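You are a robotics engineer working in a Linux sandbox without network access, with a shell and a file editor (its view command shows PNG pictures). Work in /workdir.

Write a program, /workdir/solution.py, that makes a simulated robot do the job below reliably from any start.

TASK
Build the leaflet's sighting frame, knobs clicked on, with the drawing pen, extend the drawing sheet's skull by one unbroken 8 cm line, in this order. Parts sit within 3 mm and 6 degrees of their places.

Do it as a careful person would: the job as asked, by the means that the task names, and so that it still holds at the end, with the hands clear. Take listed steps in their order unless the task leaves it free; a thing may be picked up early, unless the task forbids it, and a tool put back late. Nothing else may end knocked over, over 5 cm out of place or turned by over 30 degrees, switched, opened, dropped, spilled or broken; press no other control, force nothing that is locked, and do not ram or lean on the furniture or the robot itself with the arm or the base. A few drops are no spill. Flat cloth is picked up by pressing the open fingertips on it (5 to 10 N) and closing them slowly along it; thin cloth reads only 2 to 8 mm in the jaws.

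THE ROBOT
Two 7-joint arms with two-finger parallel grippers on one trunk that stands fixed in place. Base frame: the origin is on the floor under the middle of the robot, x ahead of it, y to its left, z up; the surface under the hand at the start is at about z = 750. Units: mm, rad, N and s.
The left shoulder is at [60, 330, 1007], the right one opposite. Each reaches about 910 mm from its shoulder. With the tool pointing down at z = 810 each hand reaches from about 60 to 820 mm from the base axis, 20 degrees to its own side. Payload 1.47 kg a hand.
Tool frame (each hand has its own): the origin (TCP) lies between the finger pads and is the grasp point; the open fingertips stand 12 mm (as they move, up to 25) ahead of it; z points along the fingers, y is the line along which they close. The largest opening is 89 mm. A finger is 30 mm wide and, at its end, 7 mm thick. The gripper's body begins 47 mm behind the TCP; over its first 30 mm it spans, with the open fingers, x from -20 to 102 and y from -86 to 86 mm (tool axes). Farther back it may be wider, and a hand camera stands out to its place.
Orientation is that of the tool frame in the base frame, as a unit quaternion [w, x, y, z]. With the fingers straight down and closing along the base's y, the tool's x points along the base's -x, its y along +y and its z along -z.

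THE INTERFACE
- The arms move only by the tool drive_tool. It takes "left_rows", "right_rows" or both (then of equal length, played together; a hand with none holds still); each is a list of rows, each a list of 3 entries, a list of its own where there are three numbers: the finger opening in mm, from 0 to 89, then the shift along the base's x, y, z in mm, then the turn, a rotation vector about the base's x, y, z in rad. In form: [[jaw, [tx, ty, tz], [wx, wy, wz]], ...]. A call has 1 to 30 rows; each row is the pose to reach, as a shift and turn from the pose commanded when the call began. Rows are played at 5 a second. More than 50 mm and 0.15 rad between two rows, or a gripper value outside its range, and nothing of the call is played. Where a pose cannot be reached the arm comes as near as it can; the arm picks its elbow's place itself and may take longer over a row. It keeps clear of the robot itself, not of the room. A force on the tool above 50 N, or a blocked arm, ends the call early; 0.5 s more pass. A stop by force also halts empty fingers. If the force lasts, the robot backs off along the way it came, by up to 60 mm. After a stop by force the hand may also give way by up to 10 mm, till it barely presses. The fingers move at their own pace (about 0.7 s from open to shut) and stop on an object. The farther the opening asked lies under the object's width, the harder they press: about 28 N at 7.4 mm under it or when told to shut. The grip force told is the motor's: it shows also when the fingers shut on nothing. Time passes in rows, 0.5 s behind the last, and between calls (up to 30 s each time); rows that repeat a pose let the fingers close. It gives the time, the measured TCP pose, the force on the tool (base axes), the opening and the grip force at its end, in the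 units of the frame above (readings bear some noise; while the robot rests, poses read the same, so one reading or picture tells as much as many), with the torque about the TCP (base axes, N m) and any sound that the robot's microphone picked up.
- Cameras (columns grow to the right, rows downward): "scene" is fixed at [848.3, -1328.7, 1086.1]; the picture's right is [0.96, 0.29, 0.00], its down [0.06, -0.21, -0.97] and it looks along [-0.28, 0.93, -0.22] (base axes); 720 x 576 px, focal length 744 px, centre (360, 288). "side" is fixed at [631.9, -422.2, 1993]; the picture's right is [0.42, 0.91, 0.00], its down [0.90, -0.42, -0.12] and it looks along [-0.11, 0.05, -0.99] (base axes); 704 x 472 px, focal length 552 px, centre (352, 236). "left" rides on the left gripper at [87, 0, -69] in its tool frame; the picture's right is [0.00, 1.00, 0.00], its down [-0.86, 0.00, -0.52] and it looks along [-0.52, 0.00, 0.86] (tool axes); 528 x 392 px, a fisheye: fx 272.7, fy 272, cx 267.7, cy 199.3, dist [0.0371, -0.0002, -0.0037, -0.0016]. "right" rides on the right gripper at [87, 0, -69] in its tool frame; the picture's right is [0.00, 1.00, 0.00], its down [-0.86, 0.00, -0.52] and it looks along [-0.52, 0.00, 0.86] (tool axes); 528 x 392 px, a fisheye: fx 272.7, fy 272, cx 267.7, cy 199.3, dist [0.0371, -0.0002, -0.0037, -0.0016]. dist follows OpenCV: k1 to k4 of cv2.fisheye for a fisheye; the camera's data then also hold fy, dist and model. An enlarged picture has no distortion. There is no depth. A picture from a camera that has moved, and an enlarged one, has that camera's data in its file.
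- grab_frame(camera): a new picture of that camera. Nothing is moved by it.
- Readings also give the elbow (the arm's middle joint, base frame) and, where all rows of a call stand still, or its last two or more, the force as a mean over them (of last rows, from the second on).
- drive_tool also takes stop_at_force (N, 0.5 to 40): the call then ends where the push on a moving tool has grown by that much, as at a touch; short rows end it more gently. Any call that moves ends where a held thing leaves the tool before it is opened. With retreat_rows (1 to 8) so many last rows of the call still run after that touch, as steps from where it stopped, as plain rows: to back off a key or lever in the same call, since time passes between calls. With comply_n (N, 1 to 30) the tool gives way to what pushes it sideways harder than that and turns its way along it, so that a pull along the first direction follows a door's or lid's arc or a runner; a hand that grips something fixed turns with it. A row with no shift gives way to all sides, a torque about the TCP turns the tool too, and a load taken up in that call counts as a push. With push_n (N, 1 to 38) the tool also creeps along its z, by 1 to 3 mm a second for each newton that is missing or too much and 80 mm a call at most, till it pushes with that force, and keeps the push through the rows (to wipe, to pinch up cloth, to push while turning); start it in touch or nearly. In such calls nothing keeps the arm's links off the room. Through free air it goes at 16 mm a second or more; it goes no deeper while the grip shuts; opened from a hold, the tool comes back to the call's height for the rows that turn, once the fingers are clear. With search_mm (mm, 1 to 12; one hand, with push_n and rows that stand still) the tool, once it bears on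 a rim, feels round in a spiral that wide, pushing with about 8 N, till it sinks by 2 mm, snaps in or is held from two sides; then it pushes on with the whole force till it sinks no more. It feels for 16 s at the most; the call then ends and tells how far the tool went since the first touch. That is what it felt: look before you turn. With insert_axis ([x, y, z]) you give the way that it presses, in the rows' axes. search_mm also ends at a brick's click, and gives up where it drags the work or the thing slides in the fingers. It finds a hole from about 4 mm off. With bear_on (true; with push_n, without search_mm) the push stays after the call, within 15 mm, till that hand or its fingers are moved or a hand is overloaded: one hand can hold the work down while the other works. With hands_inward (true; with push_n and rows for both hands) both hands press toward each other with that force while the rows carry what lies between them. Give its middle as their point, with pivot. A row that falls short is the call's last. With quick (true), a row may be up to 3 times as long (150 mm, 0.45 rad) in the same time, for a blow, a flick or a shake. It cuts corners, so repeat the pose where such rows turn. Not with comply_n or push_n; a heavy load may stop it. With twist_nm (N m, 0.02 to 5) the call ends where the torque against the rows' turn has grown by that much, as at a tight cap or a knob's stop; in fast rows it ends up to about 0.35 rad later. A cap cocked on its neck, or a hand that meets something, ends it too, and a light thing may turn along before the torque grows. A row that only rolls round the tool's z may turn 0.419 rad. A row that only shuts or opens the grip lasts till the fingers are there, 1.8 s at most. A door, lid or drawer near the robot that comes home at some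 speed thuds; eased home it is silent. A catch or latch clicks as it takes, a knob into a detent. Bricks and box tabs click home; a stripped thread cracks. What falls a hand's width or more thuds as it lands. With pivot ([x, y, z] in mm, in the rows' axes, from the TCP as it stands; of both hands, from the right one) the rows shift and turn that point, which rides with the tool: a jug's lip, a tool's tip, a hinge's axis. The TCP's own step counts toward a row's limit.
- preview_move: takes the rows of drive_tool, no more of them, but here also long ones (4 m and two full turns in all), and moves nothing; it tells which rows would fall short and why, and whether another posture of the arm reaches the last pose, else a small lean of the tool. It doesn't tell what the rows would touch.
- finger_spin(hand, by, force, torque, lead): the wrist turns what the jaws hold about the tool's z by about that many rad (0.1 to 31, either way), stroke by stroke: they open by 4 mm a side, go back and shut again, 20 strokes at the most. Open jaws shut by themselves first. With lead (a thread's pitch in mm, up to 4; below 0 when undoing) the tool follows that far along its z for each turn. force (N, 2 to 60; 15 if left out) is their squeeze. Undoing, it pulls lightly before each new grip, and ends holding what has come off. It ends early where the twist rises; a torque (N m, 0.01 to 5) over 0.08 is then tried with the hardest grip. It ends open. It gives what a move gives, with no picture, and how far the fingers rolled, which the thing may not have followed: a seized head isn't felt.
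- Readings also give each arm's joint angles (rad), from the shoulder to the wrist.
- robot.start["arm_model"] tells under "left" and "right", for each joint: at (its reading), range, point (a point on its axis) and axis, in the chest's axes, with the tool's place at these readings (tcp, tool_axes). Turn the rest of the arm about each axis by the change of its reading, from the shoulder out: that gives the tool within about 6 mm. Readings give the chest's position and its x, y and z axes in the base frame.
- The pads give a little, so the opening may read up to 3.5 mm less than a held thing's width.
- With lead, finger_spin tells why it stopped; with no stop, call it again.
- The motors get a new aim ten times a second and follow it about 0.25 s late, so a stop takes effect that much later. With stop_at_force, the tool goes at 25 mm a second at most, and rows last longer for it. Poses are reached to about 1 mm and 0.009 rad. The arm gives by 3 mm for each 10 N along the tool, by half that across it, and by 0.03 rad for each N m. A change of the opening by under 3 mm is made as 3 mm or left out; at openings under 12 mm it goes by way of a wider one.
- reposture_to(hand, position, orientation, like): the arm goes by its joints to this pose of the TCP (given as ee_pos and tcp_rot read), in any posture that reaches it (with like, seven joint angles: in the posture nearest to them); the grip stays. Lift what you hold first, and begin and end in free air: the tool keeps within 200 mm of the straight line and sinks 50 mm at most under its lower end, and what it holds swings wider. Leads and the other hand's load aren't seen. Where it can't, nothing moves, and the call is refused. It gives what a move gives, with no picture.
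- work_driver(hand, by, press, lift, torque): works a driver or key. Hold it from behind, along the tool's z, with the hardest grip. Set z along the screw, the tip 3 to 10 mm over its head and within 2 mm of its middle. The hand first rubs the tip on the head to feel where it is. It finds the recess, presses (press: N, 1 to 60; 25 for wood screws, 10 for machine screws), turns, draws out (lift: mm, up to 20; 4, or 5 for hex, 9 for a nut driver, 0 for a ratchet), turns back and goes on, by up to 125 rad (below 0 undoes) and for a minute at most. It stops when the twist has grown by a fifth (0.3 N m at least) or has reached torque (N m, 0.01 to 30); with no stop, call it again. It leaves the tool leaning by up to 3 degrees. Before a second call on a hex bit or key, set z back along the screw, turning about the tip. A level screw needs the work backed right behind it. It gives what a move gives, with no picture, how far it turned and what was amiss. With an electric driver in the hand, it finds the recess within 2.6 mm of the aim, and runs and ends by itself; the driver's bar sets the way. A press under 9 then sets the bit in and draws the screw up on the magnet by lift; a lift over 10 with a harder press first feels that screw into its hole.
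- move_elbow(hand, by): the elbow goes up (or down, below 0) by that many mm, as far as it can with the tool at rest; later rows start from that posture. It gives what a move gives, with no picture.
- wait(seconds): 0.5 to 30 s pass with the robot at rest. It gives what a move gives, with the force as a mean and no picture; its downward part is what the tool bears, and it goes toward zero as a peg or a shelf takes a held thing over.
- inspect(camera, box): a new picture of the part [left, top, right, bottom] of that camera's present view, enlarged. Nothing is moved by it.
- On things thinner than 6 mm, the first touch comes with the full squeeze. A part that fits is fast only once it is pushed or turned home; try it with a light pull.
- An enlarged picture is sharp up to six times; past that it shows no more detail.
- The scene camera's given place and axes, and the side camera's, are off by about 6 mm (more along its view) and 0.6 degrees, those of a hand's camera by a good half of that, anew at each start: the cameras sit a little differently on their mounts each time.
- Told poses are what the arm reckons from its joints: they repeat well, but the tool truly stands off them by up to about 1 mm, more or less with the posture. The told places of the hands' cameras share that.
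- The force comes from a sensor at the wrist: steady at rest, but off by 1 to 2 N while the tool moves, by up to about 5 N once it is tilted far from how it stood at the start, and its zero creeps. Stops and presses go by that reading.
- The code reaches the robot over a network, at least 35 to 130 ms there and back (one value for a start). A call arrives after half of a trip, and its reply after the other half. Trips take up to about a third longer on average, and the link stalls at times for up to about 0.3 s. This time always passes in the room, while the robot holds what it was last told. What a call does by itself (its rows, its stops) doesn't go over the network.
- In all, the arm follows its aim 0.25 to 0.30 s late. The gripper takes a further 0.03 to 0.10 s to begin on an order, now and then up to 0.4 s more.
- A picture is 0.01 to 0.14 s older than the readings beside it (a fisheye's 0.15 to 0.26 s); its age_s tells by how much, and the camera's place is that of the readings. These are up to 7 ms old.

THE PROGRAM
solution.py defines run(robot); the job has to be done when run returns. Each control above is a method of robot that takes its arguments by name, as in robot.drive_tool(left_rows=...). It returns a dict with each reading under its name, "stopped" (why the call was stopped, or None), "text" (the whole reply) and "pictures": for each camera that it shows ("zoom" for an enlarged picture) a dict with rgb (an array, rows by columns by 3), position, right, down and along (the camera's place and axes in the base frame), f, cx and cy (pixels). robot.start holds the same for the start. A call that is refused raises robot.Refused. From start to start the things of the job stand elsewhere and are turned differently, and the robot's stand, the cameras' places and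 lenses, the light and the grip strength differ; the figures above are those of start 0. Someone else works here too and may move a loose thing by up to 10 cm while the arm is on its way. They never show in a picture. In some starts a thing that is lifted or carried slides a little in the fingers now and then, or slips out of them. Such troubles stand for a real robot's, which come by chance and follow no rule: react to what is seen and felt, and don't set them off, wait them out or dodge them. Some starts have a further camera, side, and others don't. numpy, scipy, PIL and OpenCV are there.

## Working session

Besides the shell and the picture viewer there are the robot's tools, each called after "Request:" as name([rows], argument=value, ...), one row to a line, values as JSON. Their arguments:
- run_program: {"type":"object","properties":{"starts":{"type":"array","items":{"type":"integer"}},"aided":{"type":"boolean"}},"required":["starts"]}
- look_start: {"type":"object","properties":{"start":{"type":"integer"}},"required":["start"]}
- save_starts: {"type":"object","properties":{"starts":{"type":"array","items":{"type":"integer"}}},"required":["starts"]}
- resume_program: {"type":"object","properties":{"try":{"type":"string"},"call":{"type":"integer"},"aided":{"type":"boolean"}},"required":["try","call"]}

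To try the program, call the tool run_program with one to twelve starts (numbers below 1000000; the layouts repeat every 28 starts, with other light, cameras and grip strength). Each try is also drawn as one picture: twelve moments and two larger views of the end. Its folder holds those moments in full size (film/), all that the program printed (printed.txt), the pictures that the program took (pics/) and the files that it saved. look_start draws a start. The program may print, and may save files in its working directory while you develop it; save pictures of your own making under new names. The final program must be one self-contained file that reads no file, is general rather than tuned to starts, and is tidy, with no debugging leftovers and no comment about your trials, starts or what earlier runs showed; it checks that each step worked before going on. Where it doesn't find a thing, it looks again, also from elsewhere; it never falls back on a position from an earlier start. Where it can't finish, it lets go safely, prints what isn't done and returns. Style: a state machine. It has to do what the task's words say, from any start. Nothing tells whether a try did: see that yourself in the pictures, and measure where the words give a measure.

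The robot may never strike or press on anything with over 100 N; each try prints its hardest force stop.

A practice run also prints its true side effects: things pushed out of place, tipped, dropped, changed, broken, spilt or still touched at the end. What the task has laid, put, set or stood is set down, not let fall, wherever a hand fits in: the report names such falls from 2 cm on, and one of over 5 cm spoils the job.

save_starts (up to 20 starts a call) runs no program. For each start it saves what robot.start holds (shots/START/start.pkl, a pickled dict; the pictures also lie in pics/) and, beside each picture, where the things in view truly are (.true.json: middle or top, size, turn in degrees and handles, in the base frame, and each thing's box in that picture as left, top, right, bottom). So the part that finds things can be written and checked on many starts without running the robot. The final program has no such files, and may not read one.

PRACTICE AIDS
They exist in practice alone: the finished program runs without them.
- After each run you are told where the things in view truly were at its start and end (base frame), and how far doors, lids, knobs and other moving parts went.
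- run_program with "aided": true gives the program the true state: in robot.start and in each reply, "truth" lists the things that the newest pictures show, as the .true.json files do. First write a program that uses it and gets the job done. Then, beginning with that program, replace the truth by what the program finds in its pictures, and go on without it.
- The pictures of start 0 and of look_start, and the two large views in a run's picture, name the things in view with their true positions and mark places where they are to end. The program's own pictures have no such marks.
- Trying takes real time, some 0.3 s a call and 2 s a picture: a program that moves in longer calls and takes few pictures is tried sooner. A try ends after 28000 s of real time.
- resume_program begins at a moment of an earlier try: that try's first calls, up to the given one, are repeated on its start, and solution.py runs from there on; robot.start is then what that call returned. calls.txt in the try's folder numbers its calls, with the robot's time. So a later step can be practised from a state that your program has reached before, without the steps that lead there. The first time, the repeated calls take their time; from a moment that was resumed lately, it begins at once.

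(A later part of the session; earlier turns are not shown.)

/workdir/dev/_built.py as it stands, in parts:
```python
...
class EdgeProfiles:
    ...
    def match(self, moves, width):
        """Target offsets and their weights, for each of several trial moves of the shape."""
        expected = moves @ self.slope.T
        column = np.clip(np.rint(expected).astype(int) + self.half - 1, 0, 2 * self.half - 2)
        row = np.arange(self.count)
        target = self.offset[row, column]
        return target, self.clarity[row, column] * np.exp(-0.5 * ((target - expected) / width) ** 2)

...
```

```bash
cd /workdir; cat > dev/pb <<'EOF'
#!/bin/bash
# pb run from to : brief log between two call numbers (states, guesses, ways, troubles, stops)
/workdir/dev/pl $1 | awk -v a=$2 -v b=$3 '{ if (match($0,/@[0-9]+$/)) n=substr($0,RSTART+1)+0; if (n>=a && n<=b) print }' | grep -E "${4:-guess#|way |!!|\*\*|held moved|Setback|cannot|== (search|drag|present|take_over|lay|press|give_up)}" | grep -v Setback | cut -c1-${5:-150}
EOF
chmod +x dev/pb; dev/pb 028_start4 150 700; echo; dev/pb 028_start14 395 900
```

```text
 ** DROPPED knob [309.5 114.7 966.1]
 !! TROUBLE the knob slipped out of the fingers
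 == search knob @176
 guess#141 r150 ev=0.63 s=0.66 v=1.0 tone=0.65 at=[416.9 195.1 776.7] tilt=2 true [418.0, 194.0, 777.0] tilt 85
 guess#142 r150 ev=0.04 s=0.15 v=0.8 tone=0.00 at=[368.2 117.3 770.6] tilt=5 true [305.0, 56.0, 778.0] tilt 0
 guess#143 r150 ev=0.02 s=0.07 v=1.0 tone=0.00 at=[307.5 111.9 786.6] tilt=1 true [305.0, 56.0, 778.0] tilt 0
 guess#144 r12 ev=0.44 s=0.46 v=1.0 tone=0.67 at=[417.0 193.8 775.4] tilt=78 true [418.0, 194.0, 777.0] tilt 85
 guess#145 r150 ev=0.66 s=0.68 v=1.0 tone=0.66 at=[416.6 195.4 776.4] tilt=8 true [418.0, 194.0, 777.0] tilt 85
 guess#146 r150 ev=0.06 s=0.21 v=0.7 tone=0.00 at=[386.6 128.6 791.0] tilt=90 true [418.0, 194.0, 777.0] tilt 85
 guess#147 r150 ev=0.04 s=0.13 v=0.7 tone=0.00 at=[370.6 122.3 789.6] tilt=171 true [418.0, 194.0, 777.0] tilt 85
 guess#148 r12 ev=0.42 s=0.43 v=1.0 tone=0.68 at=[417.0 194.0 777.0] tilt=78 true [418.0, 194.0, 777.0] tilt 85
 guess#149 r150 ev=0.09 s=0.26 v=1.0 tone=0.06 at=[475.8 374.6 760.6] tilt=87 true [418.0, 194.0, 777.0] tilt 85
 guess#150 r150 ev=0.09 s=0.27 v=1.0 tone=0.05 at=[492.0 373.4 761.3] tilt=87 true [418.0, 194.0, 777.0] tilt 85
 guess#151 r150 ev=0.09 s=0.25 v=1.0 tone=0.07 at=[455.9 376.1 760.5] tilt=87 true [418.0, 194.0, 777.0] tilt 85
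 guess#152 r150 ev=0.09 s=0.23 v=1.0 tone=0.07 at=[443.4 -106.7 929.1] tilt=6 true [305.0, 56.0, 778.0] tilt 0
 guess#153 r150 ev=0.08 s=0.23 v=0.6 tone=0.06 at=[388.6 -292.5 763.6] tilt=83 true [305.0, 56.0, 778.0] tilt 0
 guess#154 r150 ev=0.07 s=0.20 v=0.7 tone=0.08 at=[367.3 -285.5 770.0] tilt=86 true [305.0, 56.0, 778.0] tilt 0
 guess#155 r150 ev=0.14 s=0.26 v=0.8 tone=0.25 at=[786.9 234.5 755.7] tilt=86 true [418.0, 194.0, 777.0] tilt 85
 guess#156 r150 ev=0.14 s=0.34 v=1.0 tone=0.13 at=[542.8 89.2 752.6] tilt=68 true [418.0, 194.0, 777.0] tilt 85
 guess#157 r150 ev=0.14 s=0.26 v=1.0 tone=0.26 at=[697.6 190.9 757.4] tilt=86 true [418.0, 194.0, 777.0] tilt 85
 guess#158 r150 ev=0.14 s=0.25 v=1.0 tone=0.24 at=[733.6 513.2 751.1] tilt=85 true [418.0, 194.0, 777.0] tilt 85
 guess#159 r150 ev=0.13 s=0.26 v=1.0 tone=0.20 at=[788.8 238.2 751.4] tilt=87 true [418.0, 194.0, 777.0] tilt 85
 guess#160 r150 ev=0.06 s=0.14 v=1.0 tone=0.15 at=[617.8 255.9 767.7] tilt=177 true [418.0, 194.0, 777.0] tilt 85
 guess#161 r150 ev=0.15 s=0.35 v=1.0 tone=0.12 at=[542.0 -47.5 753.4] tilt=70 true [305.0, 56.0, 778.0] tilt 0
 guess#162 r150 ev=0.14 s=0.37 v=0.9 tone=0.08 at=[540.3 -183.1 751.2] tilt=69 true [305.0, 56.0, 778.0] tilt 0
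 guess#163 r150 ev=0.14 s=0.35 v=1.0 tone=0.09 at=[540.8 -81.4 751.9] tilt=70 true [305.0, 56.0, 778.0] tilt 0
 guess#164 r150 ev=0.08 s=0.22 v=0.8 tone=0.09 at=[282.7 -302.5 780.2] tilt=5 true [305.0, 56.0, 778.0] tilt 0
 guess#165 r150 ev=0.08 s=0.30 v=0.6 tone=0.00 at=[222.7 -332.7 776.7] tilt=3 true [305.0, 56.0, 778.0] tilt 0
 guess#166 r150 ev=0.06 s=0.17 v=0.7 tone=0.06 at=[285.5 -269.1 762.7] tilt=84 true [305.0, 56.0, 778.0] tilt 0
 guess#167 r150 ev=0.25 s=0.35 v=1.0 tone=0.43 at=[547.1 -546.9 762.5] tilt=74 true [305.0, 56.0, 778.0] tilt 0
 guess#168 r150 ev=0.22 s=0.30 v=1.0 tone=0.43 at=[592.4 -366.4 754.8] tilt=6 true [305.0, 56.0, 778.0] tilt 0
 guess#169 r150 ev=0.22 s=0.26 v=1.0 tone=0.55 at=[721.4 -376.7 756.8] tilt=177 true [305.0, 56.0, 778.0] tilt 0
 guess#170 r150 ev=0.66 s=0.69 v=1.0 tone=0.66 at=[417.1 194.4 778.3] tilt=12 true [418.0, 194.0, 777.0] tilt 85
 guess#171 r150 ev=0.10 s=0.34 v=0.7 tone=0.00 at=[387.2 109.9 791.0] tilt=86 true [418.0, 194.0, 777.0] tilt 85
 guess#172 r150 ev=0.08 s=0.29 v=0.7 tone=0.00 at=[408.5 104.0 771.0] tilt=7 true [418.0, 194.0, 777.0] tilt 85
 guess#173 r12 ev=0.47 s=0.48 v=0.8 tone=0.68 at=[417.0 193.6 777.7] tilt=83 true [418.0, 194.0, 777.0] tilt 85
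 way lay left cost 8.6 lean 0.85 from [420 203 777] tilt 83 to [422 462 752] 8s
 !! TROUBLE the fingers met something beside the knob
 == search knob @329
 guess#190 r150 ev=0.69 s=0.73 v=1.0 tone=0.64 at=[418.4 194.2 776.6] tilt=8 true [418.0, 194.0, 777.0] tilt 85
 guess#191 r150 ev=0.07 s=0.23 v=0.8 tone=0.00 at=[399.1 116.9 797.6] tilt=85 true [418.0, 194.0, 777.0] tilt 85
 guess#192 r150 ev=0.06 s=0.21 v=0.7 tone=0.00 at=[382.9 108.4 772.2] tilt=177 true [418.0, 194.0, 777.0] tilt 85
 guess#193 r12 ev=0.54 s=0.54 v=1.0 tone=0.70 at=[417.6 194.0 777.1] tilt=84 true [418.0, 194.0, 777.0] tilt 85
 way lay left cost 5.8 lean 0.35 from [421 203 777] tilt 84 to [410 460 759] 8s
 == lay knob @354
 held moved [-0.4 -0.1 0.3] r=[0 -3 0] best=0.54
 way lay left cost 6.6 lean 1.10 from [410 460 759] tilt 85 to [423 460 752] 8s
 == lay knob @378
 held moved [-0.1 0.1 -0.5] r=[-0 -1 -0] best=0.24
 way seat left cost 4.2 lean 0.01 from [423 460 752] tilt 18 to [449 -107 906] 1s
 !! TROUBLE the knob is not where it was
 == search knob @410
 guess#252 r150 ev=0.64 s=0.74 v=1.0 tone=0.57 at=[423.0 459.4 760.1] tilt=7 true [424.0, 459.0, 760.0] tilt 0
 guess#253 r150 ev=0.06 s=0.19 v=1.0 tone=0.04 at=[493.7 367.4 750.9] tilt=178 true [424.0, 459.0, 760.0] tilt 0
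 guess#254 r150 ev=0.06 s=0.16 v=1.0 tone=0.09 at=[279.5 390.2 762.5] tilt=84 true [424.0, 459.0, 760.0] tilt 0
 guess#255 r12 ev=0.40 s=0.45 v=1.0 tone=0.60 at=[422.9 460.0 759.5] tilt=1 true [424.0, 459.0, 760.0] tilt 0
 guess#256 r150 ev=0.59 s=0.69 v=1.0 tone=0.56 at=[422.6 460.4 758.3] tilt=9 true [424.0, 459.0, 760.0] tilt 0
 guess#257 r150 ev=0.09 s=0.30 v=0.8 tone=0.00 at=[212.4 271.7 756.7] tilt=68 true [305.0, 56.0, 778.0] tilt 0
 guess#258 r150 ev=0.08 s=0.57 v=0.3 tone=0.00 at=[510.0 260.3 758.1] tilt=69 true [424.0, 459.0, 760.0] tilt 0
 guess#259 r12 ev=0.42 s=0.47 v=1.0 tone=0.59 at=[423.0 460.1 760.2] tilt=3 true [424.0, 459.0, 760.0] tilt 0
 guess#260 r150 ev=0.09 s=0.27 v=0.5 tone=0.16 at=[789.1 242.5 762.8] tilt=92 true [424.0, 459.0, 760.0] tilt 0
 guess#261 r150 ev=0.06 s=0.13 v=1.0 tone=0.14 at=[617.1 256.0 766.8] tilt=177 true [424.0, 459.0, 760.0] tilt 0
 guess#262 r150 ev=0.05 s=0.11 v=1.0 tone=0.20 at=[664.8 207.2 753.1] tilt=1 true [424.0, 459.0, 760.0] tilt 0
 guess#263 r150 ev=0.09 s=0.22 v=1.0 tone=0.11 at=[243.0 85.8 772.2] tilt=89 true [305.0, 56.0, 778.0] tilt 0
 guess#264 r150 ev=0.08 s=0.23 v=1.0 tone=0.04 at=[344.9 -58.4 757.5] tilt=173 true [305.0, 56.0, 778.0] tilt 0
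 guess#265 r150 ev=0.07 s=0.24 v=0.8 tone=0.00 at=[371.2 118.2 791.1] tilt=7 true [305.0, 56.0, 778.0] tilt 0
 guess#266 r150 ev=0.14 s=0.25 v=1.0 tone=0.25 at=[786.8 234.8 753.0] tilt=82 true [424.0, 459.0, 760.0] tilt 0
 guess#267 r150 ev=0.11 s=0.29 v=1.0 tone=0.09 at=[626.1 191.9 755.2] tilt=3 true [424.0, 459.0, 760.0] tilt 0
 guess#268 r150 ev=0.11 s=0.20 v=1.0 tone=0.22 at=[617.0 248.6 750.2] tilt=4 true [424.0, 459.0, 760.0] tilt 0
 guess#269 r150 ev=0.07 s=0.20 v=0.8 tone=0.07 at=[445.7 -108.4 933.9] tilt=7 true [305.0, 56.0, 778.0] tilt 0
 guess#270 r150 ev=0.07 s=0.22 v=0.6 tone=0.05 at=[387.7 -291.1 757.8] tilt=83 true [305.0, 56.0, 778.0] tilt 0
 guess#271 r150 ev=0.07 s=0.16 v=0.7 tone=0.12 at=[300.1 -292.7 756.5] tilt=179 true [305.0, 56.0, 778.0] tilt 0
 guess#272 r150 ev=0.15 s=0.35 v=1.0 tone=0.13 at=[542.0 -39.0 754.5] tilt=72 true [305.0, 56.0, 778.0] tilt 0
 guess#273 r150 ev=0.13 s=0.35 v=1.0 tone=0.08 at=[541.4 -96.2 754.3] tilt=71 true [305.0, 56.0, 778.0] tilt 0
 guess#274 r150 ev=0.13 s=0.34 v=1.0 tone=0.08 at=[541.6 -195.7 755.2] tilt=71 true [305.0, 56.0, 778.0] tilt 0
 guess#275 r150 ev=0.08 s=0.20 v=0.8 tone=0.09 at=[280.9 -302.2 776.8] tilt=6 true [305.0, 56.0, 778.0] tilt 0
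 guess#276 r150 ev=0.08 s=0.30 v=0.6 tone=0.00 at=[222.2 -330.9 775.5] tilt=4 true [305.0, 56.0, 778.0] tilt 0
 guess#277 r150 ev=0.07 s=0.18 v=0.7 tone=0.07 at=[285.2 -268.6 761.8] tilt=85 true [305.0, 56.0, 778.0] tilt 0
 guess#278 r150 ev=0.29 s=0.41 v=1.0 tone=0.40 at=[722.7 -369.2 757.9] tilt=84 true [305.0, 56.0, 778.0] tilt 0
 guess#279 r150 ev=0.26 s=0.34 v=1.0 tone=0.45 at=[540.7 -549.0 756.9] tilt=74 true [305.0, 56.0, 778.0] tilt 0
 guess#280 r150 ev=0.21 s=0.30 v=1.0 tone=0.39 at=[590.3 -365.8 753.2] tilt=6 true [305.0, 56.0, 778.0] tilt 0
 guess#281 r150 ev=0.49 s=0.60 v=1.0 tone=0.52 at=[423.9 461.1 756.6] tilt=10 true [424.0, 459.0, 760.0] tilt 0
 guess#282 r150 ev=0.11 s=0.27 v=1.0 tone=0.11 at=[451.4 377.5 768.1] tilt=73 true [424.0, 459.0, 760.0] tilt 0
 guess#283 r150 ev=0.11 s=0.27 v=1.0 tone=0.09 at=[473.4 375.8 767.9] tilt=73 true [424.0, 459.0, 760.0] tilt 0
 guess#284 r12 ev=0.39 s=0.44 v=1.0 tone=0.58 at=[423.1 460.8 757.9] tilt=6 true [424.0, 459.0, 760.0] tilt 0
 guess#285 r150 ev=0.29 s=0.50 v=0.5 tone=0.52 at=[425.8 465.1 751.4] tilt=176 true [424.0, 459.0, 760.0] tilt 0
 guess#286 r150 ev=0.11 s=0.29 v=0.5 tone=0.23 at=[417.5 449.5 759.1] tilt=174 true [424.0, 459.0, 760.0] tilt 0
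 guess#287 r150 ev=0.06 s=0.19 v=0.8 tone=0.00 at=[359.0 336.9 775.7] tilt=83 true [424.0, 459.0, 760.0] tilt 0
 guess#288 r12 ev=0.42 s=0.46 v=1.0 tone=0.60 at=[424.1 460.0 757.9] tilt=7 true [424.0, 459.0, 760.0] tilt 0
 guess#289 r150 ev=0.16 s=0.30 v=1.0 tone=0.23 at=[603.6 291.0 762.5] tilt=80 true [424.0, 459.0, 760.0] tilt 0
 guess#290 r150 ev=0.13 s=0.24 v=1.0 tone=0.23 at=[616.8 248.8 753.5] tilt=1 true [424.0, 459.0, 760.0] tilt 0
 guess#291 r150 ev=0.10 s=0.19 v=1.0 tone=0.24 at=[788.3 234.8 750.1] tilt=2 true [424.0, 459.0, 760.0] tilt 0
 guess#292 r150 ev=0.11 s=0.36 v=0.7 tone=0.00 at=[383.8 131.2 773.2] tilt=86 true [305.0, 56.0, 778.0] tilt 0
 guess#293 r150 ev=0.07 s=0.24 v=0.8 tone=0.00 at=[303.7 67.9 773.5] tilt=174 true [305.0, 56.0, 778.0] tilt 0
 guess#294 r150 ev=0.06 s=0.21 v=0.9 tone=0.00 at=[412.3 155.2 775.4] tilt=87 true [305.0, 56.0, 778.0] tilt 0
 guess#295 r150 ev=0.18 s=0.36 v=0.8 tone=0.19 at=[798.4 115.9 756.4] tilt=76 true [305.0, 56.0, 778.0] tilt 0
 guess#296 r150 ev=0.15 s=0.37 v=0.5 tone=0.26 at=[782.4 232.3 759.0] tilt=73 true [424.0, 459.0, 760.0] tilt 0
 guess#297 r150 ev=0.15 s=0.30 v=1.0 tone=0.19 at=[703.0 107.6 764.0] tilt=2 true [305.0, 56.0, 778.0] tilt 0
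 guess#298 r150 ev=0.10 s=0.26 v=1.0 tone=0.09 at=[306.4 -270.7 769.3] tilt=66 true [305.0, 56.0, 778.0] tilt 0
 guess#299 r150 ev=0.09 s=0.23 v=1.0 tone=0.09 at=[290.6 -295.6 763.7] tilt=3 true [305.0, 56.0, 778.0] tilt 0
 guess#300 r150 ev=0.08 s=0.39 v=0.5 tone=0.00 at=[319.1 -144.0 793.8] tilt=77 true [305.0, 56.0, 778.0] tilt 0
 guess#301 r150 ev=0.13 s=0.32 v=1.0 tone=0.11 at=[541.0 -196.0 753.7] tilt=77 true [305.0, 56.0, 778.0] tilt 0
 guess#302 r150 ev=0.11 s=0.25 v=0.8 tone=0.15 at=[807.1 -317.2 755.5] tilt=3 true [305.0, 56.0, 778.0] tilt 0
 guess#303 r150 ev=0.10 s=0.24 v=0.8 tone=0.13 at=[788.9 -317.6 754.8] tilt=4 true [305.0, 56.0, 778.0] tilt 0
 guess#304 r150 ev=0.08 s=0.18 v=0.9 tone=0.17 at=[234.0 -511.4 750.8] tilt=89 true [305.0, 56.0, 778.0] tilt 0
 guess#305 r150 ev=0.07 s=0.21 v=1.0 tone=0.06 at=[293.5 -263.7 750.4] tilt=5 true [305.0, 56.0, 778.0] tilt 0
 guess#306 r150 ev=0.06 s=0.20 v=1.0 tone=0.00 at=[300.0 -516.5 758.1] tilt=173 true [305.0, 56.0, 778.0] tilt 0
 guess#307 r150 ev=0.26 s=0.35 v=0.7 tone=0.43 at=[589.6 -368.5 763.0] tilt=73 true [305.0, 56.0, 778.0] tilt 0
 guess#308 r150 ev=0.00 s=0.00 v=0.0 tone=0.00 at=[309.1 115.5 778.0] tilt=0 true [305.0, 56.0, 778.0] tilt 0
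 guess#309 r150 ev=0.00 s=0.00 v=0.0 tone=0.00 at=[448.8 -107.0 916.0] tilt=0 true [305.0, 56.0, 778.0] tilt 0
The knob cannot be found.
 == give_up knob @619

 way seat left cost 5.6 lean 0.00 from [338 169 768] tilt 0 to [389 -67 906] 2s
 !! TROUBLE the knob is not where it was
 == search knob @419
 guess#245 r150 ev=0.74 s=0.74 v=1.0 tone=0.69 at=[337.6 168.1 776.9] tilt=11 true [339.0, 169.0, 778.0] tilt 0
 guess#246 r150 ev=0.06 s=0.21 v=0.7 tone=0.00 at=[399.5 166.2 768.4] tilt=174 true [339.0, 169.0, 778.0] tilt 0
 guess#247 r150 ev=0.00 s=0.00 v=0.0 tone=0.00 at=[389.1 -67.3 916.0] tilt=0 true [331.0, 110.0, 778.0] tilt 0
 guess#248 r12 ev=0.46 s=0.46 v=1.0 tone=0.72 at=[338.2 168.3 776.6] tilt=2 true [339.0, 169.0, 778.0] tilt 0
 guess#249 r150 ev=0.67 s=0.72 v=1.0 tone=0.63 at=[337.4 168.4 774.8] tilt=11 true [339.0, 169.0, 778.0] tilt 0
 guess#250 r150 ev=0.07 s=0.23 v=0.7 tone=0.00 at=[418.5 180.3 770.4] tilt=177 true [339.0, 169.0, 778.0] tilt 0
 guess#251 r150 ev=0.05 s=0.16 v=0.8 tone=0.00 at=[400.4 173.7 788.4] tilt=90 true [339.0, 169.0, 778.0] tilt 0
 guess#252 r12 ev=0.40 s=0.40 v=1.0 tone=0.77 at=[338.5 167.9 777.1] tilt=0 true [339.0, 169.0, 778.0] tilt 0
 guess#253 r150 ev=0.56 s=0.78 v=0.5 tone=0.76 at=[332.7 160.6 769.1] tilt=4 true [339.0, 169.0, 778.0] tilt 0
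 guess#254 r150 ev=0.09 s=0.26 v=1.0 tone=0.06 at=[522.6 418.3 763.5] tilt=82 true [339.0, 169.0, 778.0] tilt 0
 guess#255 r150 ev=0.07 s=0.21 v=1.0 tone=0.04 at=[283.9 248.8 772.3] tilt=86 true [339.0, 169.0, 778.0] tilt 0
 guess#256 r12 ev=0.36 s=0.36 v=1.0 tone=0.73 at=[337.2 165.8 772.4] tilt=2 true [339.0, 169.0, 778.0] tilt 0
 guess#257 r150 ev=0.43 s=0.77 v=0.4 tone=0.60 at=[326.1 165.5 767.3] tilt=12 true [339.0, 169.0, 778.0] tilt 0
 guess#258 r150 ev=0.14 s=0.28 v=1.0 tone=0.20 at=[748.1 238.9 758.1] tilt=82 true [339.0, 169.0, 778.0] tilt 0
 guess#259 r150 ev=0.13 s=0.34 v=1.0 tone=0.10 at=[592.4 138.3 750.8] tilt=73 true [339.0, 169.0, 778.0] tilt 0
 guess#260 r12 ev=0.23 s=0.23 v=1.0 tone=0.75 at=[339.7 169.4 780.2] tilt=172 true [339.0, 169.0, 778.0] tilt 0
 guess#261 r150 ev=0.12 s=0.39 v=0.7 tone=0.00 at=[266.0 -27.9 755.2] tilt=6 true [331.0, 110.0, 778.0] tilt 0
 guess#262 r150 ev=0.07 s=0.24 v=0.7 tone=0.01 at=[392.1 -74.2 925.8] tilt=9 true [331.0, 110.0, 778.0] tilt 0
 guess#263 r150 ev=0.05 s=0.13 v=1.0 tone=0.11 at=[325.2 -184.3 771.8] tilt=4 true [331.0, 110.0, 778.0] tilt 0
 guess#264 r150 ev=0.11 s=0.23 v=1.0 tone=0.17 at=[747.8 238.0 752.3] tilt=82 true [339.0, 169.0, 778.0] tilt 0
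 guess#265 r150 ev=0.07 s=0.15 v=1.0 tone=0.16 at=[791.4 259.9 752.7] tilt=89 true [339.0, 169.0, 778.0] tilt 0
 guess#266 r150 ev=0.06 s=0.13 v=1.0 tone=0.17 at=[765.2 248.4 753.7] tilt=88 true [339.0, 169.0, 778.0] tilt 0
 guess#267 r150 ev=0.14 s=0.34 v=1.0 tone=0.10 at=[640.9 -323.5 760.7] tilt=80 true [331.0, 110.0, 778.0] tilt 0
 guess#268 r150 ev=0.12 s=0.26 v=1.0 tone=0.16 at=[736.2 -328.7 756.0] tilt=85 true [331.0, 110.0, 778.0] tilt 0
 guess#269 r150 ev=0.11 s=0.26 v=1.0 tone=0.12 at=[705.2 -325.8 760.0] tilt=81 true [331.0, 110.0, 778.0] tilt 0
 guess#270 r150 ev=0.16 s=0.45 v=0.9 tone=0.06 at=[292.3 -384.0 759.8] tilt=79 true [331.0, 110.0, 778.0] tilt 0
 guess#271 r150 ev=0.14 s=0.47 v=0.8 tone=0.00 at=[264.5 -352.1 761.0] tilt=75 true [331.0, 110.0, 778.0] tilt 0
 guess#272 r150 ev=0.07 s=0.20 v=1.0 tone=0.07 at=[286.7 -285.1 758.6] tilt=83 true [331.0, 110.0, 778.0] tilt 0
 guess#273 r150 ev=0.37 s=0.43 v=1.0 tone=0.56 at=[564.0 -503.2 750.5] tilt=89 true [331.0, 110.0, 778.0] tilt 0
 guess#274 r150 ev=0.36 s=0.42 v=1.0 tone=0.54 at=[578.1 -499.3 766.4] tilt=86 true [331.0, 110.0, 778.0] tilt 0
 guess#275 r150 ev=0.30 s=0.36 v=1.0 tone=0.52 at=[591.3 -500.6 756.0] tilt=81 true [331.0, 110.0, 778.0] tilt 0
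 guess#276 r12 ev=0.22 s=0.37 v=1.0 tone=0.31 at=[570.2 -503.3 751.3] tilt=92 true [331.0, 110.0, 778.0] tilt 0
 guess#277 r12 ev=0.18 s=0.32 v=1.0 tone=0.27 at=[589.4 -500.8 755.9] tilt=4 true [331.0, 110.0, 778.0] tilt 0
 guess#278 r150 ev=0.59 s=0.82 v=0.5 tone=0.72 at=[341.4 162.8 759.2] tilt=3 true [339.0, 169.0, 778.0] tilt 0
 guess#279 r150 ev=0.11 s=0.46 v=0.5 tone=0.00 at=[426.0 154.9 785.1] tilt=2 true [339.0, 169.0, 778.0] tilt 0
 guess#280 r150 ev=0.09 s=0.41 v=0.5 tone=0.00 at=[415.0 162.9 772.8] tilt=172 true [339.0, 169.0, 778.0] tilt 0
 guess#281 r12 ev=0.50 s=0.50 v=1.0 tone=0.78 at=[339.1 167.8 775.3] tilt=8 true [339.0, 169.0, 778.0] tilt 0
 way seat left cost 6.8 lean 0.16 from [340 167 765] tilt 8 to [389 -67 906] 1s
 !! TROUBLE the knob slipped out of the fingers
 == search knob @605
 guess#298 r150 ev=0.59 s=0.72 v=1.0 tone=0.51 at=[484.2 -56.7 760.2] tilt=9 true [485.0, -56.0, 760.0] tilt 145
 guess#299 r150 ev=0.03 s=0.12 v=0.5 tone=0.00 at=[390.2 -71.0 928.0] tilt=3 true [485.0, -56.0, 760.0] tilt 145
 guess#300 r150 ev=0.03 s=0.28 v=0.2 tone=0.00 at=[383.3 -110.2 792.5] tilt=176 true [485.0, -56.0, 760.0] tilt 145
 guess#301 r12 ev=0.36 s=0.45 v=1.0 tone=0.51 at=[484.8 -56.1 758.9] tilt=6 true [485.0, -56.0, 760.0] tilt 145
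 guess#302 r150 ev=0.58 s=0.68 v=1.0 tone=0.56 at=[484.5 -58.7 757.1] tilt=9 true [485.0, -56.0, 760.0] tilt 145
 guess#303 r150 ev=0.07 s=0.24 v=0.7 tone=0.00 at=[418.6 181.0 769.3] tilt=176 true [331.0, 110.0, 778.0] tilt 0
 guess#304 r150 ev=0.05 s=0.17 v=0.8 tone=0.00 at=[401.5 173.5 793.1] tilt=90 true [331.0, 110.0, 778.0] tilt 0
 guess#305 r12 ev=0.34 s=0.42 v=1.0 tone=0.51 at=[484.7 -56.1 759.5] tilt=5 true [485.0, -56.0, 760.0] tilt 145
 guess#306 r150 ev=0.07 s=0.29 v=0.5 tone=0.07 at=[369.1 -16.2 758.0] tilt=87 true [485.0, -56.0, 760.0] tilt 145
 guess#307 r150 ev=0.07 s=0.25 v=0.4 tone=0.20 at=[490.1 -45.1 758.8] tilt=2 true [485.0, -56.0, 760.0] tilt 145
 guess#308 r150 ev=0.07 s=0.21 v=0.7 tone=0.03 at=[386.0 -72.8 934.6] tilt=4 true [485.0, -56.0, 760.0] tilt 145
 guess#309 r150 ev=0.34 s=0.64 v=0.6 tone=0.35 at=[485.1 -58.8 760.9] tilt=11 true [485.0, -56.0, 760.0] tilt 145
 guess#310 r150 ev=0.15 s=0.29 v=0.9 tone=0.20 at=[716.6 257.6 754.8] tilt=68 true [485.0, -56.0, 760.0] tilt 145
 guess#311 r150 ev=0.13 s=0.27 v=1.0 tone=0.19 at=[748.2 239.1 756.6] tilt=82 true [485.0, -56.0, 760.0] tilt 145
 guess#312 r150 ev=0.44 s=0.71 v=1.0 tone=0.32 at=[486.7 -57.2 759.5] tilt=13 true [485.0, -56.0, 760.0] tilt 145
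 guess#313 r150 ev=0.14 s=0.35 v=1.0 tone=0.11 at=[641.5 -322.4 763.2] tilt=79 true [485.0, -56.0, 760.0] tilt 145
 guess#314 r150 ev=0.12 s=0.29 v=1.0 tone=0.12 at=[722.9 -326.3 761.0] tilt=81 true [485.0, -56.0, 760.0] tilt 145
 guess#315 r12 ev=0.32 s=0.39 v=1.0 tone=0.51 at=[484.8 -56.4 759.6] tilt=7 true [485.0, -56.0, 760.0] tilt 145
 guess#316 r150 ev=0.09 s=0.25 v=1.0 tone=0.05 at=[524.4 418.6 759.3] tilt=82 true [331.0, 110.0, 778.0] tilt 0
 guess#317 r150 ev=0.06 s=0.18 v=1.0 tone=0.04 at=[284.1 248.9 772.2] tilt=88 true [331.0, 110.0, 778.0] tilt 0
 guess#318 r150 ev=0.06 s=0.17 v=1.0 tone=0.04 at=[289.1 290.2 771.8] tilt=85 true [331.0, 110.0, 778.0] tilt 0
 guess#319 r150 ev=0.16 s=0.45 v=0.8 tone=0.06 at=[292.7 -386.2 760.6] tilt=80 true [485.0, -56.0, 760.0] tilt 145
 guess#320 r150 ev=0.15 s=0.49 v=0.9 tone=0.00 at=[265.0 -352.3 762.4] tilt=75 true [485.0, -56.0, 760.0] tilt 145
 guess#321 r150 ev=0.08 s=0.20 v=1.0 tone=0.08 at=[287.3 -283.8 759.8] tilt=83 true [485.0, -56.0, 760.0] tilt 145
 guess#322 r150 ev=0.10 s=0.22 v=1.0 tone=0.16 at=[747.9 237.8 752.6] tilt=85 true [485.0, -56.0, 760.0] tilt 145
 guess#323 r150 ev=0.06 s=0.12 v=1.0 tone=0.16 at=[786.3 257.9 752.7] tilt=87 true [485.0, -56.0, 760.0] tilt 145
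 guess#324 r150 ev=0.05 s=0.12 v=1.0 tone=0.12 at=[665.4 300.0 767.0] tilt=173 true [331.0, 110.0, 778.0] tilt 0
 guess#325 r150 ev=0.33 s=0.37 v=1.0 tone=0.59 at=[717.1 -498.2 753.6] tilt=83 true [485.0, -56.0, 760.0] tilt 145
 guess#326 r150 ev=0.29 s=0.36 v=1.0 tone=0.51 at=[585.5 -500.3 761.6] tilt=88 true [485.0, -56.0, 760.0] tilt 145
 guess#327 r150 ev=0.23 s=0.29 v=1.0 tone=0.52 at=[701.8 -496.1 760.9] tilt=78 true [485.0, -56.0, 760.0] tilt 145
 guess#328 r150 ev=0.14 s=0.29 v=0.9 tone=0.17 at=[487.6 -56.2 755.6] tilt=176 true [485.0, -56.0, 760.0] tilt 145
 guess#329 r150 ev=0.07 s=0.22 v=1.0 tone=0.04 at=[391.8 -70.6 916.7] tilt=1 true [485.0, -56.0, 760.0] tilt 145
 guess#330 r150 ev=0.06 s=0.17 v=0.9 tone=0.04 at=[372.3 -29.7 759.3] tilt=3 true [485.0, -56.0, 760.0] tilt 145
 guess#331 r150 ev=0.58 s=0.67 v=1.0 tone=0.56 at=[484.7 -56.2 761.2] tilt=9 true [485.0, -56.0, 760.0] tilt 145
 guess#332 r150 ev=0.08 s=0.26 v=0.7 tone=0.00 at=[427.1 192.0 776.1] tilt=172 true [331.0, 110.0, 778.0] tilt 0
 guess#333 r150 ev=0.07 s=0.40 v=0.4 tone=0.02 at=[389.6 -62.4 918.8] tilt=8 true [485.0, -56.0, 760.0] tilt 145
 guess#334 r12 ev=0.34 s=0.42 v=1.0 tone=0.51 at=[485.3 -56.2 758.7] tilt=2 true [485.0, -56.0, 760.0] tilt 145
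 guess#335 r150 ev=0.08 s=0.47 v=0.4 tone=0.05 at=[384.4 -78.7 792.3] tilt=9 true [485.0, -56.0, 760.0] tilt 145
 guess#336 r150 ev=0.08 s=0.20 v=1.0 tone=0.10 at=[282.0 -192.1 750.5] tilt=89 true [485.0, -56.0, 760.0] tilt 145
 guess#337 r150 ev=0.06 s=0.15 v=1.0 tone=0.07 at=[417.1 -237.8 765.9] tilt=6 true [485.0, -56.0, 760.0] tilt 145
 guess#338 r150 ev=0.14 s=0.34 v=0.9 tone=0.12 at=[756.5 157.9 760.0] tilt=72 true [485.0, -56.0, 760.0] tilt 145
 guess#339 r150 ev=0.10 s=0.30 v=0.5 tone=0.17 at=[751.3 241.6 757.7] tilt=79 true [485.0, -56.0, 760.0] tilt 145
 guess#340 r150 ev=0.09 s=0.28 v=0.5 tone=0.17 at=[773.6 253.8 758.5] tilt=71 true [485.0, -56.0, 760.0] tilt 145
 guess#341 r150 ev=0.09 s=0.28 v=0.7 tone=0.01 at=[534.5 -177.4 781.1] tilt=77 true [485.0, -56.0, 760.0] tilt 145
 guess#342 r150 ev=0.07 s=0.21 v=1.0 tone=0.04 at=[666.1 -307.4 758.8] tilt=86 true [485.0, -56.0, 760.0] tilt 145
 guess#343 r150 ev=0.07 s=0.22 v=1.0 tone=0.02 at=[647.4 -306.8 758.5] tilt=83 true [485.0, -56.0, 760.0] tilt 145
 guess#344 r150 ev=0.12 s=0.32 v=1.0 tone=0.07 at=[278.8 210.7 763.1] tilt=88 true [331.0, 110.0, 778.0] tilt 0
 guess#345 r150 ev=0.10 s=0.26 v=1.0 tone=0.08 at=[281.6 235.1 756.5] tilt=0 true [331.0, 110.0, 778.0] tilt 0
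 guess#346 r150 ev=0.06 s=0.19 v=0.7 tone=0.00 at=[318.5 386.3 768.4] tilt=12 true [331.0, 110.0, 778.0] tilt 0
 guess#347 r150 ev=0.09 s=0.22 v=1.0 tone=0.12 at=[301.3 -529.6 753.8] tilt=2 true [485.0, -56.0, 760.0] tilt 145
 guess#348 r150 ev=0.08 s=0.21 v=1.0 tone=0.10 at=[303.4 -561.2 755.1] tilt=3 true [485.0, -56.0, 760.0] tilt 145
 guess#349 r150 ev=0.08 s=0.21 v=1.0 tone=0.07 at=[285.1 -299.7 758.8] tilt=81 true [485.0, -56.0, 760.0] tilt 145
 guess#350 r150 ev=0.13 s=0.27 v=1.0 tone=0.18 at=[743.6 240.2 763.5] tilt=87 true [485.0, -56.0, 760.0] tilt 145
 guess#351 r150 ev=0.13 s=0.29 v=0.7 tone=0.16 at=[650.0 335.6 769.3] tilt=83 true [331.0, 110.0, 778.0] tilt 0
 guess#352 r150 ev=0.11 s=0.23 v=1.0 tone=0.19 at=[665.2 297.0 757.9] tilt=5 true [331.0, 110.0, 778.0] tilt 0
 guess#353 r150 ev=0.31 s=0.34 v=1.0 tone=0.60 at=[565.1 -502.3 750.1] tilt=85 true [485.0, -56.0, 760.0] tilt 145
 guess#354 r150 ev=0.27 s=0.36 v=1.0 tone=0.47 at=[565.4 -517.9 750.7] tilt=85 true [485.0, -56.0, 760.0] tilt 145
 guess#355 r150 ev=0.25 s=0.30 v=1.0 tone=0.52 at=[696.8 -512.1 750.2] tilt=81 true [485.0, -56.0, 760.0] tilt 145
 guess#356 r12 ev=0.09 s=0.22 v=0.5 tone=0.28 at=[568.0 -501.0 747.8] tilt=85 true [485.0, -56.0, 760.0] tilt 145
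 guess#357 r12 ev=0.16 s=0.34 v=0.5 tone=0.35 at=[569.9 -520.1 763.6] tilt=78 true [485.0, -56.0, 760.0] tilt 145
The knob cannot be found.
 == give_up knob @876
```

```bash
cd /workdir && ls && wc -l src/* && ls dev
```

```text
dev
m.png
m1.png
old
pics
runs
shots
solution.py
src
start0
tab.py
tab2.py
   101 src/a_geometry.py
   143 src/b_shapes.py
    52 src/b_solids.py
   205 src/c_fit.py
   226 src/d_parts.py
   152 src/e_search.py
   215 src/f_arm.py
   163 src/g_bench.py
   360 src/h_plan.py
   546 src/j_job.py
  2163 total
_built.py
build.py
cal1.pkl
cal1.py
cal2.py
cal3.py
cal4.py
core.py
ds.py
ed.py
evl.py
evp.py
evs.py
fit0.py
g.py
h_data.py
h_drop.py
h_pen.py
h_skip.py
h_try.py
h_x1.py
lay.pkl
lay.py
lay2.pkl
lays.py
lib0.py
m_collect.py
m_debug.py
mont.py
pb
pl
top.py
tune.py
tune2.py
v1.py
vf.py
```

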